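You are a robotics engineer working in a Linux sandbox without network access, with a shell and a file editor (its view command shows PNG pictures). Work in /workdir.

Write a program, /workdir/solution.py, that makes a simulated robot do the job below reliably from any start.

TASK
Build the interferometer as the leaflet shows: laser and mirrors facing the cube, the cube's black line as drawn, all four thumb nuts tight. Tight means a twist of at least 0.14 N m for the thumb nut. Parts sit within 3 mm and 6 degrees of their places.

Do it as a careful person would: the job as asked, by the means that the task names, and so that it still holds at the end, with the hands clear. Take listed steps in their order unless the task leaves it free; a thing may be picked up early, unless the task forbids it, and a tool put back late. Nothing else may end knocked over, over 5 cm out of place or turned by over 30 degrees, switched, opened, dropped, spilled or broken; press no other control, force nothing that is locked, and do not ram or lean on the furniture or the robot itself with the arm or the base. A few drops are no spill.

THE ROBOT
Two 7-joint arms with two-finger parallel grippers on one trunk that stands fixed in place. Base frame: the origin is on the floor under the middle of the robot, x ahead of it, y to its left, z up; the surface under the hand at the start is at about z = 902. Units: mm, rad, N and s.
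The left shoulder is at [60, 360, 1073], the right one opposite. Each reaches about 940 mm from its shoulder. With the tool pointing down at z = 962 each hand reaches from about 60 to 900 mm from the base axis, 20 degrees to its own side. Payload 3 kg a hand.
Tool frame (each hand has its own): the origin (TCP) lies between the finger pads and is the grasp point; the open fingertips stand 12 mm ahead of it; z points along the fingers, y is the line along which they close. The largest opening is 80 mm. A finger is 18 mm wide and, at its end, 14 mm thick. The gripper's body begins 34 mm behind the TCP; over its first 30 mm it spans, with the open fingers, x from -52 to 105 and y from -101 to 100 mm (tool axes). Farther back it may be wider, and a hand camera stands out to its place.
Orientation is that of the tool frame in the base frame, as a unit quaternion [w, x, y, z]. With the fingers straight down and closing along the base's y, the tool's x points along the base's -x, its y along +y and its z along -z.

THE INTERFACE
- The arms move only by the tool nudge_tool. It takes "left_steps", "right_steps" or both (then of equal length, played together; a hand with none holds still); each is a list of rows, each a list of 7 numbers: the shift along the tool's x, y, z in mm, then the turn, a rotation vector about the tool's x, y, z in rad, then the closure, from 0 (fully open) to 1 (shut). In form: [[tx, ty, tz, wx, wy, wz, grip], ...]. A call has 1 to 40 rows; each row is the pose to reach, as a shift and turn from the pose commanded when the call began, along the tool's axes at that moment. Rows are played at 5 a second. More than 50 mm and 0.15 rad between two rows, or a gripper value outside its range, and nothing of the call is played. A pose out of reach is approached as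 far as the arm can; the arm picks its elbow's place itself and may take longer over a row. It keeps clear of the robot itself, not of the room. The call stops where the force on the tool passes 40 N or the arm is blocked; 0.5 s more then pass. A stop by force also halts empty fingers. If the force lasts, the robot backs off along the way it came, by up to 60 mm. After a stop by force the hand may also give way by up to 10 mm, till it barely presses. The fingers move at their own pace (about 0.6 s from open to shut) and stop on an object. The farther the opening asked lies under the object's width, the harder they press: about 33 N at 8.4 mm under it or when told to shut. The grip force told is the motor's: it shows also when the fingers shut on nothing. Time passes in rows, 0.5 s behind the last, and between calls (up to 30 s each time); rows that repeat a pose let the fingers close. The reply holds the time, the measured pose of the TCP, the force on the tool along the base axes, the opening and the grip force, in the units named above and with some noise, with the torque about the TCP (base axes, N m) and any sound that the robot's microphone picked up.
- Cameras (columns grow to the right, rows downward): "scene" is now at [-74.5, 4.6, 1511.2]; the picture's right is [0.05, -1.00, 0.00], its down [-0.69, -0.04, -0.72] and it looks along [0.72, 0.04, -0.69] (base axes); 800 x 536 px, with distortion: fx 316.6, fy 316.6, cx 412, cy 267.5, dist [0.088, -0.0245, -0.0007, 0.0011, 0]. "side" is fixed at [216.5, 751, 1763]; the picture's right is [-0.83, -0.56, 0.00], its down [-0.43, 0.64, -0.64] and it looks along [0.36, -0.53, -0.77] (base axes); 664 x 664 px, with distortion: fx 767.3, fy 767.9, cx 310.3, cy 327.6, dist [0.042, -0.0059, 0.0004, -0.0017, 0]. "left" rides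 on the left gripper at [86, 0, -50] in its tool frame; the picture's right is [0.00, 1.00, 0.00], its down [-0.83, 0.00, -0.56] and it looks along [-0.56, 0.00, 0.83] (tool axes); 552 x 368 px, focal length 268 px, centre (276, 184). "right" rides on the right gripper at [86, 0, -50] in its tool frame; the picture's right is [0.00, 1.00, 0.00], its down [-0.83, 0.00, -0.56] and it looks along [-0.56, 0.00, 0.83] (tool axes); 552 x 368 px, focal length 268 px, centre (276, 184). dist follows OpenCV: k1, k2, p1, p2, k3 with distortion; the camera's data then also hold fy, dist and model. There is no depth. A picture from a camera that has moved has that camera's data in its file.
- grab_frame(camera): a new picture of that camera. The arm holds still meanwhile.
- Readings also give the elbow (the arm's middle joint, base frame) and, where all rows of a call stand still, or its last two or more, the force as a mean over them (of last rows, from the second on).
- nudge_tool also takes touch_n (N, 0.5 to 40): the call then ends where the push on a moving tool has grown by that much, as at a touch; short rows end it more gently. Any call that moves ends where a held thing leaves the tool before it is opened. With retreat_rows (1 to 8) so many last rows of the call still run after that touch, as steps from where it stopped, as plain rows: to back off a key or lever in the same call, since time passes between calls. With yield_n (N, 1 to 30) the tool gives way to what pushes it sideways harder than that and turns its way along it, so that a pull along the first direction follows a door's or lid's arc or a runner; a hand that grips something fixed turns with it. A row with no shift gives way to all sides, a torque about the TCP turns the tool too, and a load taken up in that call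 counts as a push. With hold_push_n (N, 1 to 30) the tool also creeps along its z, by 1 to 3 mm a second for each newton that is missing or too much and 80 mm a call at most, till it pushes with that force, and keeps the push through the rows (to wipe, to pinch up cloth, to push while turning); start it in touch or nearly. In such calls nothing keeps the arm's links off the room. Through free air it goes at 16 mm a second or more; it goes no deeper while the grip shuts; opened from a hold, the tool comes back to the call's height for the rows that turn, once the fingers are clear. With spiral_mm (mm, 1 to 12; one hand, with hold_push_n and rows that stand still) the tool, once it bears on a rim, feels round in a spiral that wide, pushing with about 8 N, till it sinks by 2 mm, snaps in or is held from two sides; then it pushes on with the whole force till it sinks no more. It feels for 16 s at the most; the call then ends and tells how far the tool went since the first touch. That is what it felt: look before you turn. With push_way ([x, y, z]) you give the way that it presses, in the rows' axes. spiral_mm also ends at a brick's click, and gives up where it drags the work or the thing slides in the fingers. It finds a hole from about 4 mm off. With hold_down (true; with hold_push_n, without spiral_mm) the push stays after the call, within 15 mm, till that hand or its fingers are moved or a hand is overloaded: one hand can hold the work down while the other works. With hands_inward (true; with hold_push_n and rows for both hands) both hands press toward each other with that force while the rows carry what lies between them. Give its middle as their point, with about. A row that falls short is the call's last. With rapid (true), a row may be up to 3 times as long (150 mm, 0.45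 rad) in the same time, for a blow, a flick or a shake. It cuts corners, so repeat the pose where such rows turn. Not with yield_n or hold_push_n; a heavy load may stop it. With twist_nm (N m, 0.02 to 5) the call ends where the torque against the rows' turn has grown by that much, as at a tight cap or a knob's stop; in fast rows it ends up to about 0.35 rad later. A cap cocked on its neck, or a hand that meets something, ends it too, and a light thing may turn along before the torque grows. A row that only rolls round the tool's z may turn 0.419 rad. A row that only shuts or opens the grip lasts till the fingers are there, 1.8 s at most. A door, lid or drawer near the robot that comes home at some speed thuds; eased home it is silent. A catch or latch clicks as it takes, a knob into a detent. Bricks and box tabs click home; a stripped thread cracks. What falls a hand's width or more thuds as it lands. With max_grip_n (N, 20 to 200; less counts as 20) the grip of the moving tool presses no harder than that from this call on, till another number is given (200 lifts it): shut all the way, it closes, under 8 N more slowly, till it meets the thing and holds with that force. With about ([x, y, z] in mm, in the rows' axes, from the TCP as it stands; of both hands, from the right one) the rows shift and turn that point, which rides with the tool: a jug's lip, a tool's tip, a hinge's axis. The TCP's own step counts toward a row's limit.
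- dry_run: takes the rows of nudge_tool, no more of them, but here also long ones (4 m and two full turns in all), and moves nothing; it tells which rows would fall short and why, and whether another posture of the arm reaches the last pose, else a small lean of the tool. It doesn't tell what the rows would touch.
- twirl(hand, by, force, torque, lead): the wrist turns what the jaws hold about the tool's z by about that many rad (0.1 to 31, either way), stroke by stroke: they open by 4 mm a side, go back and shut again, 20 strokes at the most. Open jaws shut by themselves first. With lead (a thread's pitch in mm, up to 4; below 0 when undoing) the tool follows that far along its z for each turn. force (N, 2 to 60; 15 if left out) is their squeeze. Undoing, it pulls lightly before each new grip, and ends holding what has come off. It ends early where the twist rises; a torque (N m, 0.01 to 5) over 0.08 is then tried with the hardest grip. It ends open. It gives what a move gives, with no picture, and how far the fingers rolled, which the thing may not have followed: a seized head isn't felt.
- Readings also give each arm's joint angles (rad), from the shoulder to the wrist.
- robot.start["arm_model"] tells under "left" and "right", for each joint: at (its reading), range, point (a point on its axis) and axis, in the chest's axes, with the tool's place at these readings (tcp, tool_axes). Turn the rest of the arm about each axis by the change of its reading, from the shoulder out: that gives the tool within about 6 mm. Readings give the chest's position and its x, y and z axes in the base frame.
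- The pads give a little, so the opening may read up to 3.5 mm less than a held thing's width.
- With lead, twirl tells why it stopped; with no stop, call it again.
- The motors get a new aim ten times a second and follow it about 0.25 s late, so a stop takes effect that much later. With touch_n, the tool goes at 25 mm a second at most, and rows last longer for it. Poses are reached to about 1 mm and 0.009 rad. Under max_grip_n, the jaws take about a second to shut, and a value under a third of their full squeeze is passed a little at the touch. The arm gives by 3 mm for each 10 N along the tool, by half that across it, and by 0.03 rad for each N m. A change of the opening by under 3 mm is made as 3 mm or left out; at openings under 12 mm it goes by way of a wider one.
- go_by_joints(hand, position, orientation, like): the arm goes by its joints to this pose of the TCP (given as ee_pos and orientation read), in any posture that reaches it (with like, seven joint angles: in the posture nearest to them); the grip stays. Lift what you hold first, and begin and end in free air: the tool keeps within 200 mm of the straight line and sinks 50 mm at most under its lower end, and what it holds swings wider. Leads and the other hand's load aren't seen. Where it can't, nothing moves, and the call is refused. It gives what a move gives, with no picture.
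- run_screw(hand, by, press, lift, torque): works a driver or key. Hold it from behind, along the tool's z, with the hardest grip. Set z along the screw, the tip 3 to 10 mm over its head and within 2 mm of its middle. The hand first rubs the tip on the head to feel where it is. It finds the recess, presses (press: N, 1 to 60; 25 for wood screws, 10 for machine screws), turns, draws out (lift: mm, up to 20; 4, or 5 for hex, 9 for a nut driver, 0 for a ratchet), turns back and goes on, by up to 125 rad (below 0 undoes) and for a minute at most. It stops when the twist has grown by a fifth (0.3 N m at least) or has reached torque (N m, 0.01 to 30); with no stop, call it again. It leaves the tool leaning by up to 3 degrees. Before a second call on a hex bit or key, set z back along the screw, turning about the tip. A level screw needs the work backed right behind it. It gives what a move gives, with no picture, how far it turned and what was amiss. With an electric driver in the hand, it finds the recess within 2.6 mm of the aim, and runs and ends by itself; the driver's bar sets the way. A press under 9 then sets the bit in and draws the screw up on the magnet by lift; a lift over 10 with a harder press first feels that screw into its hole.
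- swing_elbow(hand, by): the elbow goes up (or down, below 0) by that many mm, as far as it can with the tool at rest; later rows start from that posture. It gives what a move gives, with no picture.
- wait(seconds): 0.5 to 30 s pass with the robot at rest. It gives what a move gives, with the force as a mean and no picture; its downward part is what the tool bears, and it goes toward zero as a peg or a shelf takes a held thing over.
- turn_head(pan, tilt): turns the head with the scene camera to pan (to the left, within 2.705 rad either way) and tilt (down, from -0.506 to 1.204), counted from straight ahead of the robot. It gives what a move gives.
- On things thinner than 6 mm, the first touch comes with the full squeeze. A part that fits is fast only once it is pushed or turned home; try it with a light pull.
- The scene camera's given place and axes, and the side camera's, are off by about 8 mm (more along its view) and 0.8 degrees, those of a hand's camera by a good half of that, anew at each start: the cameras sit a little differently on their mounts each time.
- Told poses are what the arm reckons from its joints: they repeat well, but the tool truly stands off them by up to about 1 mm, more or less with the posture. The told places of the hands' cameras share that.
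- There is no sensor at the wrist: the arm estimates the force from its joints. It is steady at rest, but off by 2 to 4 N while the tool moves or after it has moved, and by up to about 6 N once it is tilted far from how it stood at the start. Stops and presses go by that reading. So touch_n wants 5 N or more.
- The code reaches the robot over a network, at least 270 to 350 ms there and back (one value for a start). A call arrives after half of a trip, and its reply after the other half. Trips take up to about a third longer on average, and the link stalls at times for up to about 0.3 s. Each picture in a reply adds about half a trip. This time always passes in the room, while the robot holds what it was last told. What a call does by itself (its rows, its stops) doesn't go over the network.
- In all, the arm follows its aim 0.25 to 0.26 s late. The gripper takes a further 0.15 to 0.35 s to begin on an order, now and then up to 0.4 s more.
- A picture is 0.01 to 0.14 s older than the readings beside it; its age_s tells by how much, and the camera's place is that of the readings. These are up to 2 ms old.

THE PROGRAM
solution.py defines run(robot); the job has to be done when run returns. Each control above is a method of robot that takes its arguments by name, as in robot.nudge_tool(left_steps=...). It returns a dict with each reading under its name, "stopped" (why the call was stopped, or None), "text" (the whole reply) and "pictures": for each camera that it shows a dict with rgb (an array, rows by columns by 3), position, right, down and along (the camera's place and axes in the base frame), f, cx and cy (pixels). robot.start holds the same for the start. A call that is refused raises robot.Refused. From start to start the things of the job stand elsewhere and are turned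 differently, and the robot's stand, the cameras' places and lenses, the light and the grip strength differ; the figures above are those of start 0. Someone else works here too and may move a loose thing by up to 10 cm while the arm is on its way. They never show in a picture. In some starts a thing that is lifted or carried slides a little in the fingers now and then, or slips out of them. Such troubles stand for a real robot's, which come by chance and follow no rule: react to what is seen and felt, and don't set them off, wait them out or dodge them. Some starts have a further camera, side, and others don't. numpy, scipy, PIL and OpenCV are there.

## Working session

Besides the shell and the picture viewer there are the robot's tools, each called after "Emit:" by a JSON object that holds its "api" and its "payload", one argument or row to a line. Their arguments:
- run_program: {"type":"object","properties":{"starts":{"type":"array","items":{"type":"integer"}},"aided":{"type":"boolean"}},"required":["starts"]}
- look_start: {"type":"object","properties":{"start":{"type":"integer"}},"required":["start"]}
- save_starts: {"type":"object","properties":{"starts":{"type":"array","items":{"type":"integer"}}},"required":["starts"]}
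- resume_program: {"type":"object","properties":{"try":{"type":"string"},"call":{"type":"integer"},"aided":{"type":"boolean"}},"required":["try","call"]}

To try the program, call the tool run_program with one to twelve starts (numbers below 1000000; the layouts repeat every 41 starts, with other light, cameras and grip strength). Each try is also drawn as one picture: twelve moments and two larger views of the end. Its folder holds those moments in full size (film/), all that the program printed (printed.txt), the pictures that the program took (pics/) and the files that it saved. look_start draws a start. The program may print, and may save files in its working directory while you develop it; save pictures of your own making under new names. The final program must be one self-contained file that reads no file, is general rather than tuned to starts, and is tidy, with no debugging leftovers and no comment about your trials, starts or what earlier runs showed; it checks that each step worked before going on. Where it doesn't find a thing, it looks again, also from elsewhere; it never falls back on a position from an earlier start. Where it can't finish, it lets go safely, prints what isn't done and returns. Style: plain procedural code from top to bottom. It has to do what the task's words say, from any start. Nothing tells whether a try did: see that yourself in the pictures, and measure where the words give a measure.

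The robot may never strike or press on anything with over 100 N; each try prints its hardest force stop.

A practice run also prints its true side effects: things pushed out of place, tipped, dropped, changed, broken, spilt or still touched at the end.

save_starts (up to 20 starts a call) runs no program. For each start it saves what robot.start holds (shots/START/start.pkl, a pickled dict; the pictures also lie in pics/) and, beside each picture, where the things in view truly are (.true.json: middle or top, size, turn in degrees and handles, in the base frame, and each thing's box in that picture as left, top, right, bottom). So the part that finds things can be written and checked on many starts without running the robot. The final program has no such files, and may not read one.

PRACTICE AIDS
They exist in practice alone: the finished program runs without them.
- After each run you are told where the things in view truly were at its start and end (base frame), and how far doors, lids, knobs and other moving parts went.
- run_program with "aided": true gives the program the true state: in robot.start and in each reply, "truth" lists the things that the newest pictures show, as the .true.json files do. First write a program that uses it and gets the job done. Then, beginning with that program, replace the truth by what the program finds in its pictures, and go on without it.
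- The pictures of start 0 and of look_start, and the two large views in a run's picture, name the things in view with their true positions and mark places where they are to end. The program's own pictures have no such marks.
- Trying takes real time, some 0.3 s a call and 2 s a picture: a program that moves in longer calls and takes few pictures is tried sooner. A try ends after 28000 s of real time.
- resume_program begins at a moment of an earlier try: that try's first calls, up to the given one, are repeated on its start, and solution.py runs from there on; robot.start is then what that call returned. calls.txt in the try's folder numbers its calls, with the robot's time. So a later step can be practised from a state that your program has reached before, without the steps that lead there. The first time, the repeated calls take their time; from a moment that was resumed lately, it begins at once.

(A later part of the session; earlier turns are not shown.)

```bash
cd /workdir; cat src/p8.py
```

```text
# Looking round

IN_FRONT = upright(620, 0, 902 - MAT_LEVEL)
PLATE_LOOKS = [((10, 25), 330, 0, -.4), ((10, 25), 280, -1.1, -.2), ((20, 25), 290, .8, -.1), ((0, 0), 210, -.4, .15),
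               ((-10, 40), 200, -1.7, -.4)]
BENCH_LOOKS = [(-220, 130), (-220, 400), (-30, 430), (-10, 260), (170, 290), (170, 450)]


def set_up(robot):
    start = robot.start
    world.update({'robot': robot, 'reading': dict(start), 'arm model': start['arm_model'], 'arms': {}, 'mount': {},
                  'chest': frame(np.transpose(start['chest axes']), start['chest position']),
                  'closure': dict.fromkeys(HANDS, 0.), 'failures': {hand: [] for hand in HANDS},
                  'plate': IN_FRONT, 'leaflet': IN_FRONT @ BEHIND_PLATE, 'rack': None, 'things': [],
                  'plan': None, 'carrying': None})
    for hand in HANDS:
        places, axes, pose = skeleton(hand, joints(hand))
        low, high = start['arm_model'][hand]['range'][6]
        world['arms'][hand] = (places[0], -np.sign(pose[:3, 2] @ axes[6]) * (low + high) / 2, (high - low) / 2)
        world['mount'][hand] = inv(tool(hand)) @ told_camera(start['pictures'][hand])


def find_plate():
    """Find the plate roughly with the head's camera, turning the head if need be, and then with the hands' cameras."""
    pictures = world['robot'].start['pictures']
    first = {name: make_view(pictures[name], told_camera(pictures[name])) for name in ('scene', *HANDS)}
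    views = [first['scene']]
    for pan in (0., .4, -.4, 0.):
        score, pose = guess_plate(views, IN_FRONT, 260)
        note('scene', score)  # DEV
        if score > .5:
            score, closer = guess_plate([first[hand] for hand in HANDS], pose, 80)
            world['plate'] = closer if score > .6 else pose
            world['leaflet'] = world['plate'] @ BEHIND_PLATE
            return
        command('turn_head', pan=pan, tilt=.8)
        picture = command('grab_frame', camera='scene')['pictures']['scene']
        views.append(make_view(picture, told_camera(picture)))
    raise LookupError('the base plate is not to be seen')


def calibrate(hand):
    """Look at the plate from several sides, and from more if it isn't made out well. Returns the views."""
    views = []
    for swerve, enough in ((0, .87), (.4, .8), (-.4, .7)):
        for (x, y), distance, yaw, pitch in PLATE_LOOKS:
            views += look(hand, carry(world['plate'], [x, y, 0]), distance, side_of(hand) * yaw + swerve, pitch)
        rough = guess_plate(views, world['plate'], 80)[1]
        offsets = grid([-6, 0, 6], [-6, 0, 6], [-6, 0, 6]).reshape(-1, 3)[1::2]
        if fit_plate(hand, views, [rough @ upright(*offset) for offset in offsets], 10.) > enough:
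            return views
    raise RuntimeError(f'the {hand} camera does not make out the plate')


def survey(hand):
    views = []
    for x, y in BENCH_LOOKS:
        place = carry(world['plate'], [x, 25 + side_of(hand) * y, 0])
        views += look(hand, place, 290, -.5 * azimuth(hand, place), -.3)
    return views


def take_stock():
    """Find the plate, calibrate both hand cameras on it, and find the leaflet and the parts."""
    world.update(rack=None, things=[])
    find_plate()
    close, heights, views = {}, [], []
    for hand in nearest_hands(world['plate'][:3, 3]):
        close[hand] = calibrate(hand)
        heights.append(world['plate'][2, 3])
        views += close[hand] + survey(hand)
    if np.ptp(heights) > 6:
        raise RuntimeError('the two cameras disagree on the height of the plate')
    for hand in close:
        fit_plate(hand, close[hand], [raised(world['plate'], np.mean(heights) - world['plate'][2, 3])], .1)
    for view in views:
        view['camera'] = view['tool'] @ world['mount'][view['hand']]
    fit_leaflet(views)
    for kind, *_ in STEPS:
        slot = RACK_SLOTS[kind][len(missing(kind))] if kind in RACK_SLOTS else None
        thing = {'kind': kind, 'model': MODELS[kind], 'slot': slot, 'in rack': slot is not None, 'tight': False}
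        world['things'].append(thing)
        forget(thing, world['plate'][:3, 3])
    for guess in reversed(examine(find_blobs(views, surroundings()), views, 'standing')):
        for thing in missing(guess['kind']) * is_possible(MODELS[guess['kind']], guess['pose']):
            forget(thing, guess['pose'][:3, 3])
    return True


def look_for(thing):
    """Search for a lost thing round its last place, with one hand and then with the other, and then everywhere."""
    views, doubtful, place = [], [], thing['last place']
    for hand in nearest_hands(place):
        close = look(hand, place, 240, -1.2) + look(hand, place, 240, 1.2) + look(hand, place, 330)
        if close:
            views += close
            review(views, place)
            search_seats(thing, views)
            doubtful += identify(views, place, 150) if thing['pose'] is None else []
        if thing['pose'] is not None:
            break
    else:
        doubtful += identify(views + survey('left') + survey('right'), place, 900)
        for guess in sorted(doubtful, key=lambda guess: -guess['score']):
            if guess['score'] > .48 and guess['kind'] == thing['kind']:
                accept(guess)
    thing['sought'] = True


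# Taking and placing

def lower(hand, level, pace=1.5, touch=8.):
    """Go straight down to a level until the hand meets something. Returns the level reached."""
    way = level - tool(hand)[2, 3]
    stopped = shift(hand, np.linspace(0, way * UP, int(abs(way) / pace) + 2)[1:], touch_n=touch)
    if stopped: note('   lower', stopped[:170], tool(hand)[2, 3] - level, world['reading'][hand + '_ft_force'])  # DEV
    reached = tool(hand)[2, 3]
    if not stopped and reached > level + 1.2:
        shift(hand, [(reached - level) * UP])
    return reached


def settle(hand, goal, point):
    """Bring a point that rides with the tool more exactly over its place than a single move does."""
    play(hand, path(hand, tool(hand), goal))
    for _ in range(15):
        miss = carry(goal - tool(hand), point) * [1, 1, 0]
        miss *= abs(miss) > .2
        if not miss.any():
            break
        shift(hand, [2 * np.sign(miss), .7 * miss, .7 * miss])


def refit(thing, pose, views, reaches=(8, 5, 3, 2), **spreads):
    """Fit a thing to close views. Returns the share of its edges that match, and its pose."""
    result = fit([loose_body(thing['model'], pose, **spreads)], views, reaches, surroundings(thing), wobble=STEADY)
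    if spreads.get('tilt') != .1: keep('fit', views[-1], [(thing['model'], result['poses'][0])])  # DEV
    note('  fit', world['n'], result['support'][0], result['seen'][0], tw(inv(pose) @ result['poses'][0]))  # DEV
    return result['support'][0], views[-1]['camera'] @ inv(result['cameras'][-1]) @ result['poses'][0]


def refit_placed(thing, pose, views, **spreads):
    """Fit a thing where it was put, and at the heights at which it may be stuck over that. Returns the best fit."""
    support, found = refit(thing, pose, views, **spreads)
    fits = [refit(thing, raised(pose, height), views, rise=2., tilt=.1) for height in range(5, 26, 5)]
    stuck = max(fits, key=lambda item: item[0])
    return stuck if stuck[0] > support + (.2 if 'thread' in thing['model'] else .1) else (support, found)


def lose(thing, place):
    forget(thing, place)
    raise RuntimeError(f'the {thing["kind"]} is not where it should be')


def fit_held(thing, held, view, spreads):
    """Fit a held thing to a view from its hand. Returns the share of its edges that match, and its pose in the tool.

    The spreads count along and about the tool's axes, with its z turned to the vertical.
    """
    pivot = view['tool'] @ frame(turn([0, np.arctan2(view['tool'][2, 0], view['tool'][2, 2]), 0]))
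    result = fit([(thing['model'], view['tool'] @ held, pivot, np.array(spreads))], [view], (10, 6, 4, 3, 2),
                 surroundings(thing), wobble=FIXED)
    note('  held', opening(view['hand']), result['support'][0], result['seen'][0], tw(inv(view['tool']) @ result['poses'][0] @ inv(thing['held'])))  # DEV
    return result['support'][0], inv(view['tool']) @ result['poses'][0]


def take(plan):
    """Pick a thing up and measure how it sits in the fingers."""
    hand, thing, hold = plan['hand'], plan['thing'], plan['hold']
    park(other_hand(hand))
    if world['closure'][hand] > 0:
        set_jaws(hand, 80)
    grasp = plan['start'] @ hold
    travel(hand, raised(grasp, max(60, world['plate'][2, 3] + 85 - grasp[2, 3])))
    arrange_elbow(hand, path(hand, tool(hand), grasp))
    views = [snapshot(hand)]
    support, pose = refit(thing, plan['start'], views, (10, 6, 4, 3, 2), rise=.7)
    if support < (.55 if 'thread' in thing['model'] else .42):
        lose(thing, grasp[:3, 3])
    thing['pose'] = pose
    grasp, gap = pose @ hold, min(plan['width'] + OPEN_TO_TAKE, 80)
    set_jaws(hand, gap)
    play(hand, path(hand, tool(hand), raised(grasp, tool(hand)[2, 3] - grasp[2, 3] - 5)))
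    if lower(hand, grasp[2, 3], 3.) > grasp[2, 3] + 2:
        lose(thing, grasp[:3, 3])
    support, pose = refit(thing, pose, views + [snapshot(hand)], (5, 3, 2, 2), rise=1.)
    set_jaws(hand, 0)
    if not -4 - 40 * plan['skew'] < opening(hand) - plan['width'] < 2:
        set_jaws(hand, gap)
        lose(thing, grasp[:3, 3])
    offset = twist_to_frame(frame_to_twist(inv(tool(hand)) @ pose @ hold) * [1, 0, 1, 0, 1, 0])
    thing.update({'pose': None, 'in rack': False, 'held': offset @ inv(hold)})
    world['carrying'] = plan
    view = snapshot(hand)
    dump_hold('take', view, thing)  # DEV
    thing['support'], thing['held'] = fit_held(thing, thing['held'], view, [.8, .4, .15, .007, .015, .007])
    keep('held', view, [(thing['model'], view['tool'] @ thing['held'])])  # DEV
    lifts = np.arange(25, 101, 15)
    lifted = [raised(tool(hand) @ thing['held'], lift) for lift in lifts]
    free = clearance(height_maps(), lifted, thing['model']['edges'][:, :3]) > 0
    if STRESS: world['drop in'] = world['dice'].integers(1, 38) if world['dice'].random() < STRESS / (1 + 2 * thing.get('drops', 0)) else None  # DEV
    go_up(hand, lifts[free.argmax()])


def check_hold(hand, thing):
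    """Take a picture of the held thing and follow it if it has slid in the fingers. Returns the view."""
    view, model = snapshot(hand), thing['model']
    dump_hold('check', view, thing)  # DEV
    support, held = fit_held(thing, thing['held'], view, [.4, .3, .4, .007, .015, .007])
    change = frame_to_twist(held @ inv(thing['held']))
    if support < .8 * thing['support'] or norm(change[:3]) > .8 or norm(change[3:]) > .03:
        shifts = grid(np.arange(-6, 7), [0], np.arange(-3, 4)).reshape(-1, 3)
        tries = []
        for sunk, angle in itertools.product(np.arange(-12, 43, 6), np.arange(-.6, .61, .06)):
            pose = raised(view['tool'] @ frame(turn([0, angle, 0])) @ thing['held'], -sunk)
            scores = edge_scores(model, pose, shifts @ view['tool'][:3, :3].T, [view], surroundings(thing))
            tries.append((scores.max(), frame(EYE, shifts[scores.argmax()]) @ inv(view['tool']) @ pose))
        guesses = [thing['held']] + [guess for _, guess in sorted(tries, key=lambda item: -item[0])[:6]]
        fits = [fit_held(thing, guess, view, [.3, .3, 3, .01, .1, .01]) for guess in guesses] + [(support + .04, held)]
        sideways = [norm(view['tool'][:2, :3] @ (found @ inv(thing['held']))[:3, 3]) for _, found in fits]
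        support, held = fits[np.argmax([share - .06 * way for (share, _), way in zip(fits, sideways)])]
        keep('slid', view, [(thing['model'], view['tool'] @ held)])  # DEV
        note('  SLID', world['n'], support, tw(held @ inv(thing['held'])))  # DEV
    if support < min(.4, .7 * thing['support']):
        raise RuntimeError(f'the {thing["kind"]} has shifted in the fingers')
    thing.update(held=held, support=support)
    return view


def sight_target(views, target, base, load=()):
    """Where the arm has to take a place on the plate to be, judged from the plate and the parts on it."""
    bodies = [(PLATE, world['plate'], world['plate'], FIXED)]
    bodies += [loose_body(thing['model'], thing['pose'], .4, .1, .003) for thing in built_parts()]
    views = [dict(view, screens=view['screens'] + [(thing['model'], view['tool'] @ thing['held']) for thing in load])
             for view in views]
    result = fit(bodies, views, (6, 4, 3, 2), wobble=STEADY, mount=ON_MOUNT)
    error = views[-1]['camera'] @ inv(result['cameras'][-1])
    t0 = target  # DEV
    for thing, pose in zip(built_parts(), result['poses'][1:]):
        if thing['step'] == base:
            target = pose @ inv(thing['pose']) @ target
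    keep('above', views[-1], [(b[0], error @ p) for b, p in zip(bodies, result['poses'])] + [(t['model'], views[-1]['tool'] @ t['held']) for t in load])  # DEV
    note('  target', world['n'], result['support'][0], result['seen'][0], (error @ t0 - t0)[:3, 3], tw(inv(t0) @ target))  # DEV
    return error @ target


def insert(plan, depth, base):
    """Lower the held thing into its place. Returns that place as the arm reckons it, and the gap left under it."""
    hand, thing = plan['hand'], plan['thing']
    travel(hand, raised(plan['end'], depth + 45) @ inv(thing['held']), thing)
    arrange_elbow(hand, path(hand, tool(hand), plan['end'] @ inv(thing['held'])))
    views = [check_hold(hand, thing)]
    play(hand, path(hand, tool(hand), raised(plan['end'], depth + 7) @ inv(thing['held']), 12.))
    views.append(check_hold(hand, thing))
    target = sight_target(views, plan['end'], base, [thing])
    goal = target @ inv(thing['held'])
    settle(hand, raised(goal, depth + 3), carry(thing['held'], thing['model'].get('meets', [0, 0, 0])))
    gap = lower(hand, goal[2, 3] - 3) - goal[2, 3]
    if gap > thing['model'].get('thread', 0) + 2.5:
        before = tool(hand)  # DEV
        shift(hand, np.zeros((2, 3)), hold_push_n=8., spiral_mm=3., push_way=(-tool(hand)[2, :3]).tolist())
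        note('  SPIRAL', gap, world['last']['stopped'], (inv(before) @ tool(hand))[:3, 3], tw(inv(target) @ tool(hand) @ thing['held']))  # DEV
        gap = lower(hand, goal[2, 3] - 3) - goal[2, 3]
    note('  gap', gap, world['reading'][hand + '_ft_force'])  # DEV
    return target, gap


def let_go(plan, pose):
    """Open the fingers, rise, and look where the thing stands. Returns its pose."""
    hand, thing = plan['hand'], plan['thing']
    thing.update(pose=pose, held=None)
    world['carrying'] = None
    world['drop in'] = None  # DEV
    set_jaws(hand, plan['width'] + OPEN_TO_LEAVE)
    go_up(hand, 60)
    set_jaws(hand, 80)
    views = [snapshot(hand)]
    dump_hold('left' if plan['final'] else 'down', views[0], thing)  # DEV
    support, pose = refit_placed(thing, pose, views)
    if support < .5:
        lose(thing, pose[:3, 3])
    thing['pose'] = right_way_round(thing['model'], pose, views, surroundings(thing), 8.)
    return thing['pose']


def set_down(plan):
    hand, thing = plan['hand'], plan['thing']
    goal = tipped(thing['model'], plan['end'], (plan['end'] @ inv(thing['held']))[None], plan['lean'])[0][0]
    travel(hand, raised(goal, 45), thing)
    lower(hand, goal[2, 3] - 4, 2.5)
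    let_go(plan, plan['end'])


def sits_at(model, pose, target):
    """Whether a part's pose looks like the target. A nut may still stand on top of its thread."""
    miss, thread = carry(inv(target) @ pose, model['middle']) - model['middle'], model.get('thread', 0)
    miss[2] -= np.clip(miss[2], -3, thread)
    twist = 0 if thread else wrap(yaw_of(inv(target) @ pose), 2 * np.pi / model['turns'])
    return norm(miss) < 2.8 and norm([*swing(target[:3, 2], pose[:3, 2]), twist]) < (.12 if thread else .08)


def put(plan, number):
    """Put the held thing into its place on the plate and check that it sits there."""
    thing, (_, _, depth, base) = plan['thing'], STEPS[number]
    thread = thing['model'].get('thread', 0)
    for _ in range(3):
        target, gap = insert(plan, depth, base)
        if gap < thread + 2.5:
            break
        go_up(plan['hand'], depth + 15 - gap)
    else:
        raise RuntimeError(f'the {thing["kind"]} does not go into its place')
    if not sits_at(thing['model'], let_go(plan, raised(target, thread)), target):
        raise RuntimeError(f'the {thing["kind"]} does not sit right')
    thing.update(pose=raised(plan['end'], thread), step=number)


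# Screwing the nuts, whose thread has a pitch of 1 mm

TIGHT, NUT_OPENING = .14, 32


def plan_strokes(nut, seat):
    """The hand, first tool pose and length of the strokes that turn a nut clockwise."""
    maps, step = height_maps(nut), .1
    best = (0, None, None, 0)
    for hand, tilt in itertools.product(HANDS, np.arange(-.5, .51, .1)):
        hold = tool_pose([0, 0, 19], 0, [0, tilt, 0]) @ upright(0, 0, -3)
        poses = np.array([seat @ upright(0, 0, 0, -step * k) @ hold for k in range(90)])
        roll, room = posture(hand, poses)
        free = (room > 3) & (posture(hand, raised(poses, 60))[1] > 0) & (clearance(maps, poses, hand_points(34)) >= 3)
        for first in range(63):
            length = step * (np.append(free[first:first + 25], False).argmin() - 1)
            score = length - 3 * abs(tilt) - .05 * abs(roll[first] + length / 2) + .001 * room[first]
            if length > .3 and score + 9 > best[0]:
                best = (score + 9, hand, poses[first], length)
    return best[1:]


def stroke(hand, start, stud, angle):
    """Let go of a nut, turn back, grip it and turn it clockwise by an angle."""
    world['closure'][hand] = 1 - NUT_OPENING / 80
    stopped = play(hand, [tool(hand), *path(hand, tool(hand), start)])
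    world['closure'][hand] = 1.
    if stopped or play(hand, [about(stud, -part) @ tool(hand) for part in np.linspace(0, angle, int(angle / .14) + 2)]):
        raise RuntimeError('the hand met something while turning a nut')
    if abs(opening(hand) - 21) > 3:
        raise RuntimeError('the nut is not between the fingers')


def bears_twist(hand, start, angle):
    """Tighten a nut with the wrist's own torque limit. Returns whether the twist rose to that limit."""
    set_jaws(hand, NUT_OPENING)
    play(hand, path(hand, tool(hand), start))
    reply = command('twirl', hand=hand, by=angle, force=33., torque=TIGHT + .02)
    note('  twirl', reply['stopped'], opening(hand), tw(inv(start) @ tool(hand)), reply.get('sound', ''))  # DEV
    set_jaws(hand, NUT_OPENING)
    return 'rose to the torque' in (reply['stopped'] or '')


def screw(nut, seat):
    """Run a nut down its stud, tighten it, and check its twist and its height."""
    hand, start, length = plan_strokes(nut, seat)
    if hand is None:
        raise RuntimeError('there is no room to turn the nut')
    note('  strokes', hand, length, np.degrees(np.arccos(-start[2, 2])))  # DEV
    park(other_hand(hand))
    travel(hand, raised(start, 50))
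    arrange_elbow(hand, [start] + [about(seat[:3, 3], -angle) @ start for angle in np.arange(0, length, .2)])
    error = sight_target([snapshot(hand)], seat, None) @ inv(seat)
    start, stud = error @ start, (error @ seat)[:3, 3]
    set_jaws(hand, NUT_OPENING)
    play(hand, path(hand, tool(hand), raised(start, 45)))
    if lower(hand, start[2, 3], 3.) > start[2, 3] + 3:
        raise RuntimeError('the fingers do not get round the nut')
    for _ in range(int(2 * np.pi * (nut['pose'][2, 3] - seat[2, 3] + .3) / length) + 1):
        stroke(hand, start, stud, length)
    rises = 0
    for _ in range(8):
        rises += bears_twist(hand, start, min(length, .5))
        for _ in range(3):
            stroke(hand, start, stud, length)
        if rises == 2:
            break
    if VERIFY: verify_nut(hand, start, stud, length, rises)  # DEV
    set_jaws(hand, NUT_OPENING)
    go_up(hand, 60)
    set_jaws(hand, 80)
    pose = refit(nut, error @ seat, [snapshot(hand)], slide=.2, rise=3.)[1]
    height = pose[2, 3] - stud[2]
    nut.update(pose=raised(seat, np.clip(height, .5, 6)), tight=rises > 0 and height < 1.5)
    if not nut['tight']:
        raise RuntimeError('the nut is not tight yet')
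    nut['pose'] = seat


# The job

def recover():
    """After a mishap, set down what is still held, open the fingers and bring the hands up."""
    plan, world['carrying'] = world['carrying'], None
    if plan:
        hand, thing = plan['hand'], plan['thing']
        set_jaws(hand, 0)
        if opening(hand) > EMPTY:
            world['carrying'] = plan
            set_down(plan_set_down(plan))
        else:
            forget(thing, tool(hand)[:3, 3])
    for hand in HANDS:
        height = tool(hand)[2, 3] - world['plate'][2, 3]
        if world['closure'][hand] == 1:
            set_jaws(hand, opening(hand) + OPEN_TO_LEAVE)
        if height < 125:
            go_up(hand, 130 - height)


def work_on(number):
    """Do the next thing that a step of the leaflet needs. Returns whether the step is done."""
    kind, target = STEPS[number][0], world['plate'] @ STEPS[number][1]
    thing = placed(number)
    if (STRESS or NOSCREW) and thing: thing['tight'] = True  # DEV
    world['number'] = number  # DEV
    if thing is None or (kind == 'thumb nut' and not thing['tight']): save_world(number)  # DEV
    if thing:
        if kind == 'thumb nut' and not thing['tight']:
            screw(thing, target)
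        return True
    for thing in world['things']:
        if thing['pose'] is None and (thing['kind'] == kind or not thing['sought']):
            look_for(thing)
    for thing in world['things']:
        if thing['kind'] == kind and thing['pose'] is not None and sits_at(thing['model'], thing['pose'], target):
            thing.update(pose=raised(target, thing['model'].get('thread', 0)), step=number)
            return False
    plan = world['plan'] = plan_step(kind, target)
    note(number, plan['thing']['kind'], plan['hand'], plan['final'], plan['cost'], plan['width'], plan['hold'][:3, 3], 'tilts', np.degrees([np.arccos(-(plan[k] @ plan['hold'])[2, 2]) for k in ('start', 'end')]).round(), plan['lean'] or '', plan['skew'] or '')  # DEV
    take(plan)
    if plan['final']:
        put(plan, number)
    else:
        set_down(plan)
    world['plan'] = None
    return False


def inspect():
    """Look over the finished work and forget the parts that aren't in their places."""
    hand = nearest_hands(world['plate'][:3, 3])[0]
    views = []
    for (x, y), yaw in (((0, 100), -1.2), ((0, 100), 1.2), ((30, -30), 1.2), ((30, -30), -1.2), ((20, 20), 0)):
        views += look(hand, carry(world['plate'], [x, y, 25]), 260, yaw)
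    for k, view in enumerate(views): dump_hold(f'end{k}', view, world['things'][0])  # DEV
    bodies = [loose_body(thing['model'], thing['pose'], 1.5, 1.5, .02) for thing in built_parts()]
    result = fit(bodies + [(PLATE, world['plate'], world['plate'], FIXED)], views, (4, 3, 2, 2), mount=ON_MOUNT)
    views = [dict(view, camera=camera) for view, camera in zip(views, result['cameras'])]
    for thing in built_parts():
        support, pose = refit_placed(thing, thing['pose'], views, slide=1.5, tilt=.02)
        note('inspect', thing['step'], support, tw(inv(thing['pose']) @ pose))  # DEV
        if support < .35 or not sits_at(thing['model'], pose, thing['pose']):
            print(f'The {thing["kind"]} of step {thing["step"] + 1} has left its place.')
            forget(thing, thing['pose'][:3, 3])
    return True


def retire():
    for hand in HANDS:
        park(hand)
    return True


def persist(action, *arguments):
    """Repeat an action until it is done, recovering from each mishap. Returns whether it got done."""
    patience, troubled = 30, False
    while patience > 0:
        patience -= 1
        try:
            if troubled:
                recover()
            troubled = False
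            if action(*arguments):
                return True
        except (RuntimeError, LookupError, ValueError, cv2.error, world['robot'].Refused) as trouble:
            print(f'Trouble: {trouble}.')
            if type(trouble) in (KeyError, IndexError) or isinstance(trouble, (ValueError, cv2.error)) and not isinstance(trouble, world['robot'].Refused): raise  # DEV
            note(f'TROUBLE {arguments}: {trouble}', world['calls'], tw(inv(world['plate']) @ tool('left'))[:3], tw(inv(world['plate']) @ tool('right'))[:3])  # DEV
            plan, world['plan'], troubled = world['plan'], None, True
            patience -= 7 * isinstance(trouble, LookupError)
            if plan:
                stuck = world['carrying'] and opening(plan['hand']) > EMPTY
                world['failures'][plan['hand']].append(plan['end' if stuck else 'start'] @ plan['hold'])
    return False


def undone():
    """What is left of the job, in words."""
    left = []
    for number, (kind, *_) in enumerate(STEPS):
        if placed(number) is None:
            left.append(f'step {number + 1}, the {kind}, is not in its place')
        elif kind == 'thumb nut' and not placed(number)['tight']:
            left.append(f'step {number + 1}, the {kind}, is not tight')
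    return left


def build():
    if STRESS:  # DEV
        for number, (kind, _, _, base) in enumerate(STEPS):  # DEV
            base = {2: 0, 3: 1, 10: 9, 11: 10, 12: 10}.get(number, base)  # DEV
            if (base is None or placed(base)) and not persist(work_on, number): note('FAILED', number); persist(lambda: recover() or True)  # DEV
        return  # DEV
    for _ in range(3):
        if not all(persist(work_on, number) for number in range(len(STEPS))) or not persist(inspect) or not undone():
            return


def run(robot):
    set_up(robot)
    world['dice'] = np.random.default_rng(int(abs(robot.start['left_ee_pos'][0] * 1000 + robot.start['right_ee_pos'][1] * 77)) + SEED)  # DEV
    if persist(take_stock):
        build()
    persist(lambda: recover() or retire())
    print('Not done: ' + '; '.join(undone()) + '.' if undone() else 'The interferometer is built.')
```

```bash
cd /workdir; sed -n 215,275p runs/043_start111/log.txt | cut -c1-220; cat src/p6.py
```

```text
  fit 80 0.31 131.0 [ 0.4 -0.1 -0.7 -2.5  4.4  0. ]
  fit 80 0.27 131.0 [ 3.   1.1  0.4  2.7 -2.4 -0.1]
  fit 80 0.33 130.0 [-2.1  1.3  1.1  1.4 -2.3  0. ]
11 thumb nut left True 0.59 22.0 [-3.  0. 18.] tilts [2. 0.]  
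  fit 81 0.82 120.0 [-1.2  0.4  0.2  0.9  0.3  0.3]
  fit 82 0.8 247.0 [ 0.3  0.  -0.2  0.3 -0.5  0.1]
  held 21.1 0.72 99.0 [ 0.  -0.3  0.1  0.   0.   0. ]
  held 21.1 0.66 98.0 [-0.1 -0.1  0.1  0.1  0.2  0. ]
  held 21.1 0.63 98.0 [-0.2  0.   0.   0.  -0.2 -0. ]
  target 84 0.93 463.0 [ 0.11  1.16 -0.86] [ 0.  0.  0.  0.  0. -0.]
   lower stopped in row 15 (left hand): the force on the tool changed by as much as was asked; the commanded pose now lies on the row's line, as far along as the tool got 9.12 [2.8, 1.2, 0.2]
  gap 6.12 [2.8, 1.2, 0.2]
  fit 85 0.72 123.0 [-0.7  0.3 -0.  -0.2  0.9 -0. ]
  fit 85 0.56 125.0 [-1.9  0.5 -1.9  0.2  2.8 -4.9]
  fit 85 0.35 123.0 [ 1.5  0.7  0.4  1.  -2.7  0. ]
  fit 85 0.33 125.0 [-0.1  0.5 -0.2  1.2 -0.1  0.1]
  fit 85 0.28 125.0 [-1.8 -0.7  0.2  0.3  0.1  0. ]
  fit 85 0.32 123.0 [ 0.9 -1.5  0.4 -0.8 -5.8 -0. ]
  strokes left 2.4 0.01
  target 86 0.94 263.0 [ 0.26  1.59 -0.83] [ 0. -0.  0. -0.  0.  0.]
  twirl the twist at the wrist rose to the torque asked for 32.8 [ 0.5  0.2  0.1  0.2  0.3 -0.7] 
  twirl the twist at the wrist rose to the torque asked for 32.8 [0.1 0.4 0.5 0.2 0.  0.5] 
  fit 87 0.71 110.0 [-0.   0.  -1.8 -1.  -3.   3.5]
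TROUBLE (12,): no thumb nut can be taken 730 [ 24.1 148.6 143.4] [-135.7 -376.6  319.5]
  review blue 0.68 432.0
  found thumb nut 0.87 [ 129.4 -155.7  -12.3   16.2   -4.8   38.1]
TROUBLE (12,): no thumb nut can be taken 743 [-129.5  315.9  320.2] [  66.3 -191.   240.8]
  review blue 0.66 433.0
  found thumb nut 0.92 [ 129.3 -156.   -11.9   14.5    8.1  -50.3]
12 thumb nut right False 0.7 24.57 [ 6.81  0.33 21.88] tilts [12. 16.]  0.12
  fit 90 0.77 101.0 [-0.4  0.2  0.3  0.1 -0.2  0.3]
  fit 91 0.66 223.0 [-0.2  0.1  1.3  0.4  0.1  0.5]
  held 20.7 0.41 97.0 [-0.6 -0.2 -0.   0.1  0.  -0. ]
   lower stopped in row 20 (right hand): the force on the tool changed by as much as was asked; the commanded pose now lies on the row's line, as far along as the tool got 3.62 [0.8, -0.4, 0.2]
  fit 93 0.89 108.0 [ 0.5 -2.1 -0.3  0.3 -1.7 -6.3]
  fit 93 0.84 108.0 [ -1.   -1.8  -1.2   0.9  -2.8 -11.8]
  fit 93 0.4 116.0 [ 0.2 -2.4 -0.3 -1.   1.8  0. ]
  fit 93 0.45 118.0 [-2.2 -2.4 -0.1 -2.5  4.  -0. ]
  fit 93 0.3 114.0 [-2.  -1.3 -0.5 -1.6  0.4 -0. ]
  fit 93 0.21 108.0 [ 3.1  0.5  0.2  0.1 -5.7  0. ]
12 thumb nut left True 0.82 22.0 [-2.29  0.   21.97] tilts [6. 7.]  
  fit 94 0.82 121.0 [ 0.6 -0.6 -0.1 -0.4  3.   0.2]
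  fit 95 0.75 249.0 [-0.8 -0.4 -0.7 -0.4  0.9  0.3]
  held 21.1 0.66 100.0 [ 0.  -0.2  0.1  0.  -0.2 -0. ]
  held 21.1 0.6 101.0 [-0.1 -0.1  0.2 -0.   0.1 -0. ]
  held 21.1 0.69 100.0 [-0.1  0.1 -0.1 -0.1 -0.4  0. ]
  target 97 0.87 382.0 [-0.15  1.29 -0.79] [ 0.  0.  0. -0. -0. -0.]
   lower stopped in row 13 (left hand): the force on the tool changed by as much as was asked; the commanded pose now lies on the row's line, as far along as the tool got 9.25 [3.0, -0.1, 0.2]
  gap 6.25 [3.0, -0.1, 0.2]
  fit 98 0.68 124.0 [-0.9 -0.1  0.1  0.2  1.  -0.1]
  fit 98 0.67 127.0 [ 1.7 -0.  -1.9  0.7 -3.3 -3.5]
  fit 98 0.43 124.0 [-2.6 -0.1 -0.   0.3  3.   0. ]
  fit 98 0.39 126.0 [-0.5 -0.8 -0.1 -3.7  0.2  0. ]
  fit 98 0.23 125.0 [ 1.2  0.5  0.2 -0.7  1.1 -0. ]
  fit 98 0.17 125.0 [ 1.  -0.2  0.3 -0.7  1.3 -0. ]
  strokes left 2.3 0.01
  target 99 0.99 122.0 [ 1.23  1.18 -0.68] [-0.  0.  0. -0.  0.  0.]
  twirl the twist at the wrist rose to the torque asked for 33.8 [-0.2  0.3  0.2  0.  -0.1 11.5] 
  twirl the twist at the wrist rose to the torque asked for 33.8 [-0.3  0.3  0.2 -0.1  0.1 13.4] 
  fit 100 0.75 110.0 [-0.  -0.  -1.1  0.2 -1.4  0.4]
13 lens holder left True 0.69 48.0 [ 0.39  0.   39.14] tilts [7. 8.]  
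# Planning how to take a part and where to put it

OPEN_TO_TAKE, OPEN_TO_LEAVE = 14, 8
LEANS = (0., -.22, .22, -.45, .45, -.7, .7)
SQUARE = (0., 0.)
HANDY_PLACES = [(-200, 25, 0), (-100, 300, 0), (-100, -250, 0), (-150, 170, 0), (-150, -120, 0)]
PAD = grid(np.linspace(-8, 8, 9), [1], np.linspace(-5, 11, 9)).reshape(-1, 3)


def pad_places(model, axis, box, reach):
    """Places for the pads' middle: all over a grip, and where the fingertips just clear the ground on any side."""
    ranges = []
    for k, (low, high) in enumerate(box):
        count = 0 if k == axis else int(np.ceil((high - low - 4) / 20))
        values = list((low + high) / 2 + np.arange(-count, count + 1) * (high - low - 4) / max(2 * count, 1))
        for value in (model['corners'][:, k].min() + reach[k], model['corners'][:, k].max() - reach[k]):
            values += [value] * bool(k != axis and low - 8 < value < high + 8)
        ranges.append(values)
    return grid(*ranges).reshape(-1, 3)


def holds(model, skew=SQUARE):
    """The ways to hold a part: tool poses in its frame, the widths gripped, and how insecure each way is.

    A skew is a turn of the hand about its x and z, out of square with the part's faces.
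    """
    if ('holds', skew) not in model:
        found = []
        for (axis, box), side, angle in itertools.product(model['grips'], (1, -1), np.radians(np.arange(0, 360, 7.5))):
            box, across = np.reshape(box, (3, 2)), side * EYE[axis]
            along = turn(angle * across) @ -EYE[axis - 1]
            rotation = np.c_[np.cross(across, along), across, along] @ turn([skew[0], 0, skew[1]])
            thickness = (box[axis, 1] - box[axis, 0]) / np.cos(norm(skew))
            width = thickness + 20 * np.tan(norm(skew))
            hand = hand_points(width + 2) @ rotation.T
            pads = [PAD * [1, way * (thickness / 2 - 2), 1] @ rotation.T for way in (1, -1)]
            reach = 2.6 + abs(rotation) @ [9.5, (width + 44) / 2, 9]
            for centre in pad_places(model, axis, box, reach) if width < 75 else []:
                origin = centre - 3 * rotation[:, 2]
                contact = min(inside(model, pad + origin).mean() for pad in pads)
                if contact <= .1:
                    continue
                near = hand[norm(hand + origin - model['middle'], axis=1) < model['radius'] + 1]
                if not inside(model, near + origin, .5).any():
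                    lever = norm(np.cross(across, model.get('meets', centre_of_mass(model)) - centre))
                    found.append((frame(rotation, origin), width, .06 / contact + .3 * (1 - contact) + .008 * lever))
        tools, widths, insecure = [np.array([row[k] for row in found]) for k in range(3)]
        model['holds', skew] = tools.reshape(-1, 4, 4), widths, insecure
    return model['holds', skew]


def tipped(model, pose, tools, lean):
    """Tool poses that hold a resting part tipped over the edge of its foot, and whether it falls back from there."""
    corners, centre = carry(pose, model['corners']), carry(pose, centre_of_mass(model))
    feet = corners[corners[:, 2] < corners[:, 2].min() + 1]
    way = np.sign(lean) * unit(np.cross(tools[:, :3, 1], UP))
    pivot = feet[(way @ feet.T).argmax(1)]
    tips = np.tile(frame(), (len(tools), 1, 1))
    tips[:, :3, :3] = Rotation.from_rotvec(abs(lean) * np.cross(UP, way)).as_matrix()
    tips[:, :3, 3] = pivot - dot(tips[:, :3, :3], pivot[:, None])[..., 0]
    tips[:, 2, 3] = corners[:, 2].min() - (tips[:, 2, :3] @ corners.T).min(1)
    return tips @ tools, np.arctan2(dot(pivot - centre, way)[:, 0], centre[2] - pivot[:, 2]) > abs(lean) + .1


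def hold_costs(hand, model, pose, maps, slack, tilt_cost, lean=0., skew=SQUARE):
    """For each hold, what it costs with the part at this pose, and which of the part's look-alike poses suits it best.

    With a lean, hand and part are tipped by that angle about the line along which the fingers close.
    """
    tools, widths, _ = holds(model, skew)
    alike = np.array([pose @ upright(0, 0, 0, 2 * np.pi * k / model['turns']) for k in range(model['turns'])])
    costs = np.full((len(alike), len(tools)), np.inf)
    from_above = alike[:, 2, :3] @ tools[:, :3, 2].T < -np.cos(1.35 + abs(lean))
    closing_level = abs(alike[:, 2, :3] @ tools[:, :3, 1].T) < .42
    i, k = np.nonzero(from_above & closing_level)
    poses = alike[i] @ tools[k]
    if lean and len(poses):
        poses, falls_back = tipped(model, pose, poses, lean)
        i, k, poses = [values[falls_back & (poses[:, 2, 2] < -np.cos(1.35))] for values in (i, k, poses)]
    roll, room = posture(hand, poses)
    room = np.minimum(room, posture(hand, raised(poses, 80))[1]) * leaves_room(hand, poses) * clears_studs(poses)
    margin = np.zeros(len(poses))
    for width in set(widths[k]):
        chosen = (room > 0) & (widths[k] == width)
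        margin[chosen] = clearance(maps, poses[chosen], hand_points(min(width + slack, 80)))
    cost = tilt_cost * np.arccos(np.clip(-poses[:, 2, 2], -1, 1)) + 1 / np.maximum(margin, 1)
    cost += .3 * np.maximum(1 - room / 25, 0) + .03 * abs(roll) + 2 * abs(lean)
    for failed in world['failures'][hand]:
        cost += .4 * (norm((poses - failed)[:, :3] * [100, 100, 100, 1], axis=(1, 2)) < 50)
    costs[i, k] = np.where(margin > 0, cost, np.inf)
    return costs.min(0), alike, costs.argmin(0)


def steadiness(model, rest):
    """The angle by which a resting part can be tipped before it falls over."""
    corners = (model['corners'] - centre_of_mass(model)) @ rest.T
    feet = corners[corners[:, 2] < corners[:, 2].min() + 1]
    return np.arctan2((feet @ circle(2, (0, 0), 1, 0, 16)[0].T).max(0).min(), -corners[:, 2].min())


def free_spots(model, maps, near):
    """A few places of flat ground off the plate with room round them, near a point and where both hands reach."""
    local = grid(np.arange(-320, 180, 15), np.arange(-420, 480, 15), [0]).reshape(-1, 3)
    local[:, 2] = ground_level(local[:, 0], local[:, 1])
    ring = np.vstack([circle(2, (0, 0), share * model['radius'] + 4, 0, 16)[0] for share in (.3, .6, .9)])
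    around = local[:, None] + ring
    flat = (ground_level(around[..., 0], around[..., 1]) == local[:, 2:]).all(1) & (local[:, 2] < 0)
    spots = carry(world['plate'], local[flat])
    poses = [frame(EYE, spot) for spot in spots]
    free = clearance(maps, poses, 1.4 * ring + 5 * UP) >= MARGINS[-1]
    crowding = sum(clearance(maps, poses, circle(2, (0, 0), radius, 16, 40)[0]) < MARGINS[-1]
                   for radius in (60, 85, 110))
    chosen = []
    for wish in [near, *carry(world['plate'], HANDY_PLACES)]:
        cost = np.where(free, norm(spots - wish, axis=1) + 45 * crowding, np.inf)
        if free.any():
            chosen.append(spots[cost.argmin()])
            free &= norm(spots - chosen[-1], axis=1) > 70
    return chosen


def stages(thing, maps, any_way_up):
    """Poses in which a thing can be set down on the way."""
    model, found = thing['model'], []
    spots = free_spots(model, maps, carry(thing['pose'], model['middle']))
    for rest in rests(model) if any_way_up else [EYE]:
        yaws = np.arange(0, 2 * np.pi / (model['turns'] if abs(rest[2, 2]) > .99 else 1), np.pi / 4)
        if steadiness(model, rest) > .2 and rest[2, 2] > thing['pose'][2, 2] - .5:
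            found += [resting(model, turn([0, 0, yaw]) @ rest, spot) for spot in spots for yaw in yaws]
    return found


def plan_move(thing, target, leans=LEANS[:1], skew=SQUARE):
    """Plan to bring a thing to its target, or else the first of several moves that get it there.

    With no target, any free place some way off will do.
    """
    model, maps = thing['model'], height_maps(thing)
    tools, widths, insecure = holds(model, skew)
    if 'cell' in thing['kind'][-4:] and world.get('number') in WIDE: insecure = insecure + .6 * (widths < 12)  # DEV
    taking = {hand: hold_costs(hand, model, thing['pose'], maps, OPEN_TO_TAKE, .5, skew=skew) for hand in HANDS}
    ends = [(hand, None, 0., hold_costs(hand, model, target, maps, OPEN_TO_LEAVE, 1.5))
            for hand in HANDS if target is not None]
    direct = min([(taking[hand][0] + leaving[0] + insecure).min() for hand, _, _, leaving in ends], default=np.inf)
    ideal = min([(leaving[0] + insecure).min() for *_, leaving in ends], default=0)
    places = []
    if direct > ideal + 1.1 and min(taking[hand][0].min(initial=np.inf) for hand in HANDS) < np.inf:
        places = stages(thing, maps, len(leans) > 1 or target is None)
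    for (n, pose), hand, lean in itertools.product(enumerate(places), HANDS, leans):
        ends.append((hand, n, lean, hold_costs(hand, model, pose, maps, OPEN_TO_TAKE, .5, lean, skew)))
    to_go = {None: 0.}
    for n, pose in enumerate(places):
        to_go[n] = abs(norm((pose - thing['pose'])[:2, 3]) - 220) / 150 - pose[2, 2] if target is None else np.inf
    for _ in range(4):
        onward = dict.fromkeys(HANDS, np.inf)
        for hand, n, _, leaving in ends:
            onward[hand] = np.minimum(onward[hand], leaving[0] + to_go[n])
        for hand, n, lean, again in ends:
            if n is not None and not lean:
                to_go[n] = min(to_go[n], (again[0] + insecure + onward[hand]).min())
    best = dict(cost=np.inf)
    for hand, n, lean, leaving in ends:
        cost = taking[hand][0] + insecure + leaving[0] + to_go[n]
        k = cost.argmin()
        if cost[k] < best['cost']:
            start, end = [alike[choice[k]] for _, alike, choice in (taking[hand], leaving)]
            best = dict(cost=cost[k], hand=hand, thing=thing, hold=tools[k], width=widths[k], start=start, end=end,
                        lean=lean, skew=norm(skew), final=n is None)
    return best


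def taking_cost(thing, skews, without=()):
    """The cost of the best way to take a thing, were some other things not there."""
    maps = height_maps(thing, *without)
    return min(hold_costs(hand, thing['model'], thing['pose'], maps, OPEN_TO_TAKE, .5, skew=skew)[0].min(initial=99)
               for hand in HANDS for skew in skews)


def distance_between(thing, other):
    return norm((thing['pose'] - other['pose'])[:2, 3])


def plans_for(loose, kind, target):
    """Batches of plans that help to get a part of this kind to the target, the plainest first."""
    wanted = [thing for thing in loose if thing['kind'] == kind]
    for thing in loose:
        if within(PLATE_AREA, *carry(inv(world['plate']) @ thing['pose'], thing['model']['middle'])[:2]):
            for leans in (LEANS[:1], LEANS[:3]) if thing['kind'] == kind else ():
                yield [plan_move(thing, target, leans)]
            yield [plan_move(thing, None)]
    yield [plan_move(thing, target) for thing in wanted if thing['pose'][2, 2] > .9]
    for leans in (LEANS[:3], LEANS):
        yield [plan_move(thing, target, leans) for thing in wanted]
    for size in (0., .12, .22, .32, .42):
        skews = sorted({tuple(skew) for skew in circle(2, (0, 0), size, 0, 8)[0][:, :2]})
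        yield [plan_move(thing, None, skew=skew) for thing in wanted for skew in skews if size]
        for thing in wanted:
            near = [other for other in loose if 0 < distance_between(thing, other) < 190]
            if near and taking_cost(thing, skews, near) < taking_cost(thing, skews) - .3:
                near.sort(key=lambda other: taking_cost(thing, skews, [other]) + distance_between(thing, other) / 100)
                for other in near:
                    yield [plan_move(other, None)]


def plan_step(kind, target):
    """The next move towards having a part of this kind at the target.

    What has fallen on the plate is dealt with first. If need be, a part in the way is moved, or the part is first
    brought into the open with a skew hold.
    """
    loose = [thing for thing in world['things'] if thing['step'] is None and thing['pose'] is not None]
    for plans in plans_for(loose, kind, target):
        if min([plan['cost'] for plan in plans], default=np.inf) < np.inf:
            return min(plans, key=lambda plan: plan['cost'])
    for thing in loose:
        if thing['kind'] == kind:
            forget(thing, thing['pose'][:3, 3])
    raise LookupError(f'no {kind} can be taken')


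def plan_set_down(plan):
    """Change a plan so that the thing that is held goes to a free spot."""
    hand, thing, model = plan['hand'], plan['thing'], plan['thing']['model']
    maps, points, options = height_maps(thing), hand_points(plan['width'] + OPEN_TO_LEAVE), []
    for spot, yaw in itertools.product(free_spots(model, maps, tool(hand)[:3, 3]), np.arange(12) * np.pi / 6):
        for pose in (plan['end'], plan['start']):
            end = resting(model, turn([0, 0, yaw]) @ pose[:3, :3], spot)
            goal = end @ inv(thing['held'])
            if posture(hand, raised(goal, 80))[1] > 0 and clearance(maps, goal, points)[0]:
                cost = norm(goal - tool(hand)) + 300 * (1 - end[2, 2]) + 30 * abs(posture(hand, goal)[0])
                options.append((cost, end))
    end = min(options, key=lambda option: option[0])[1] if options else plan['start']
    return dict(plan, final=False, lean=0., end=end)
```

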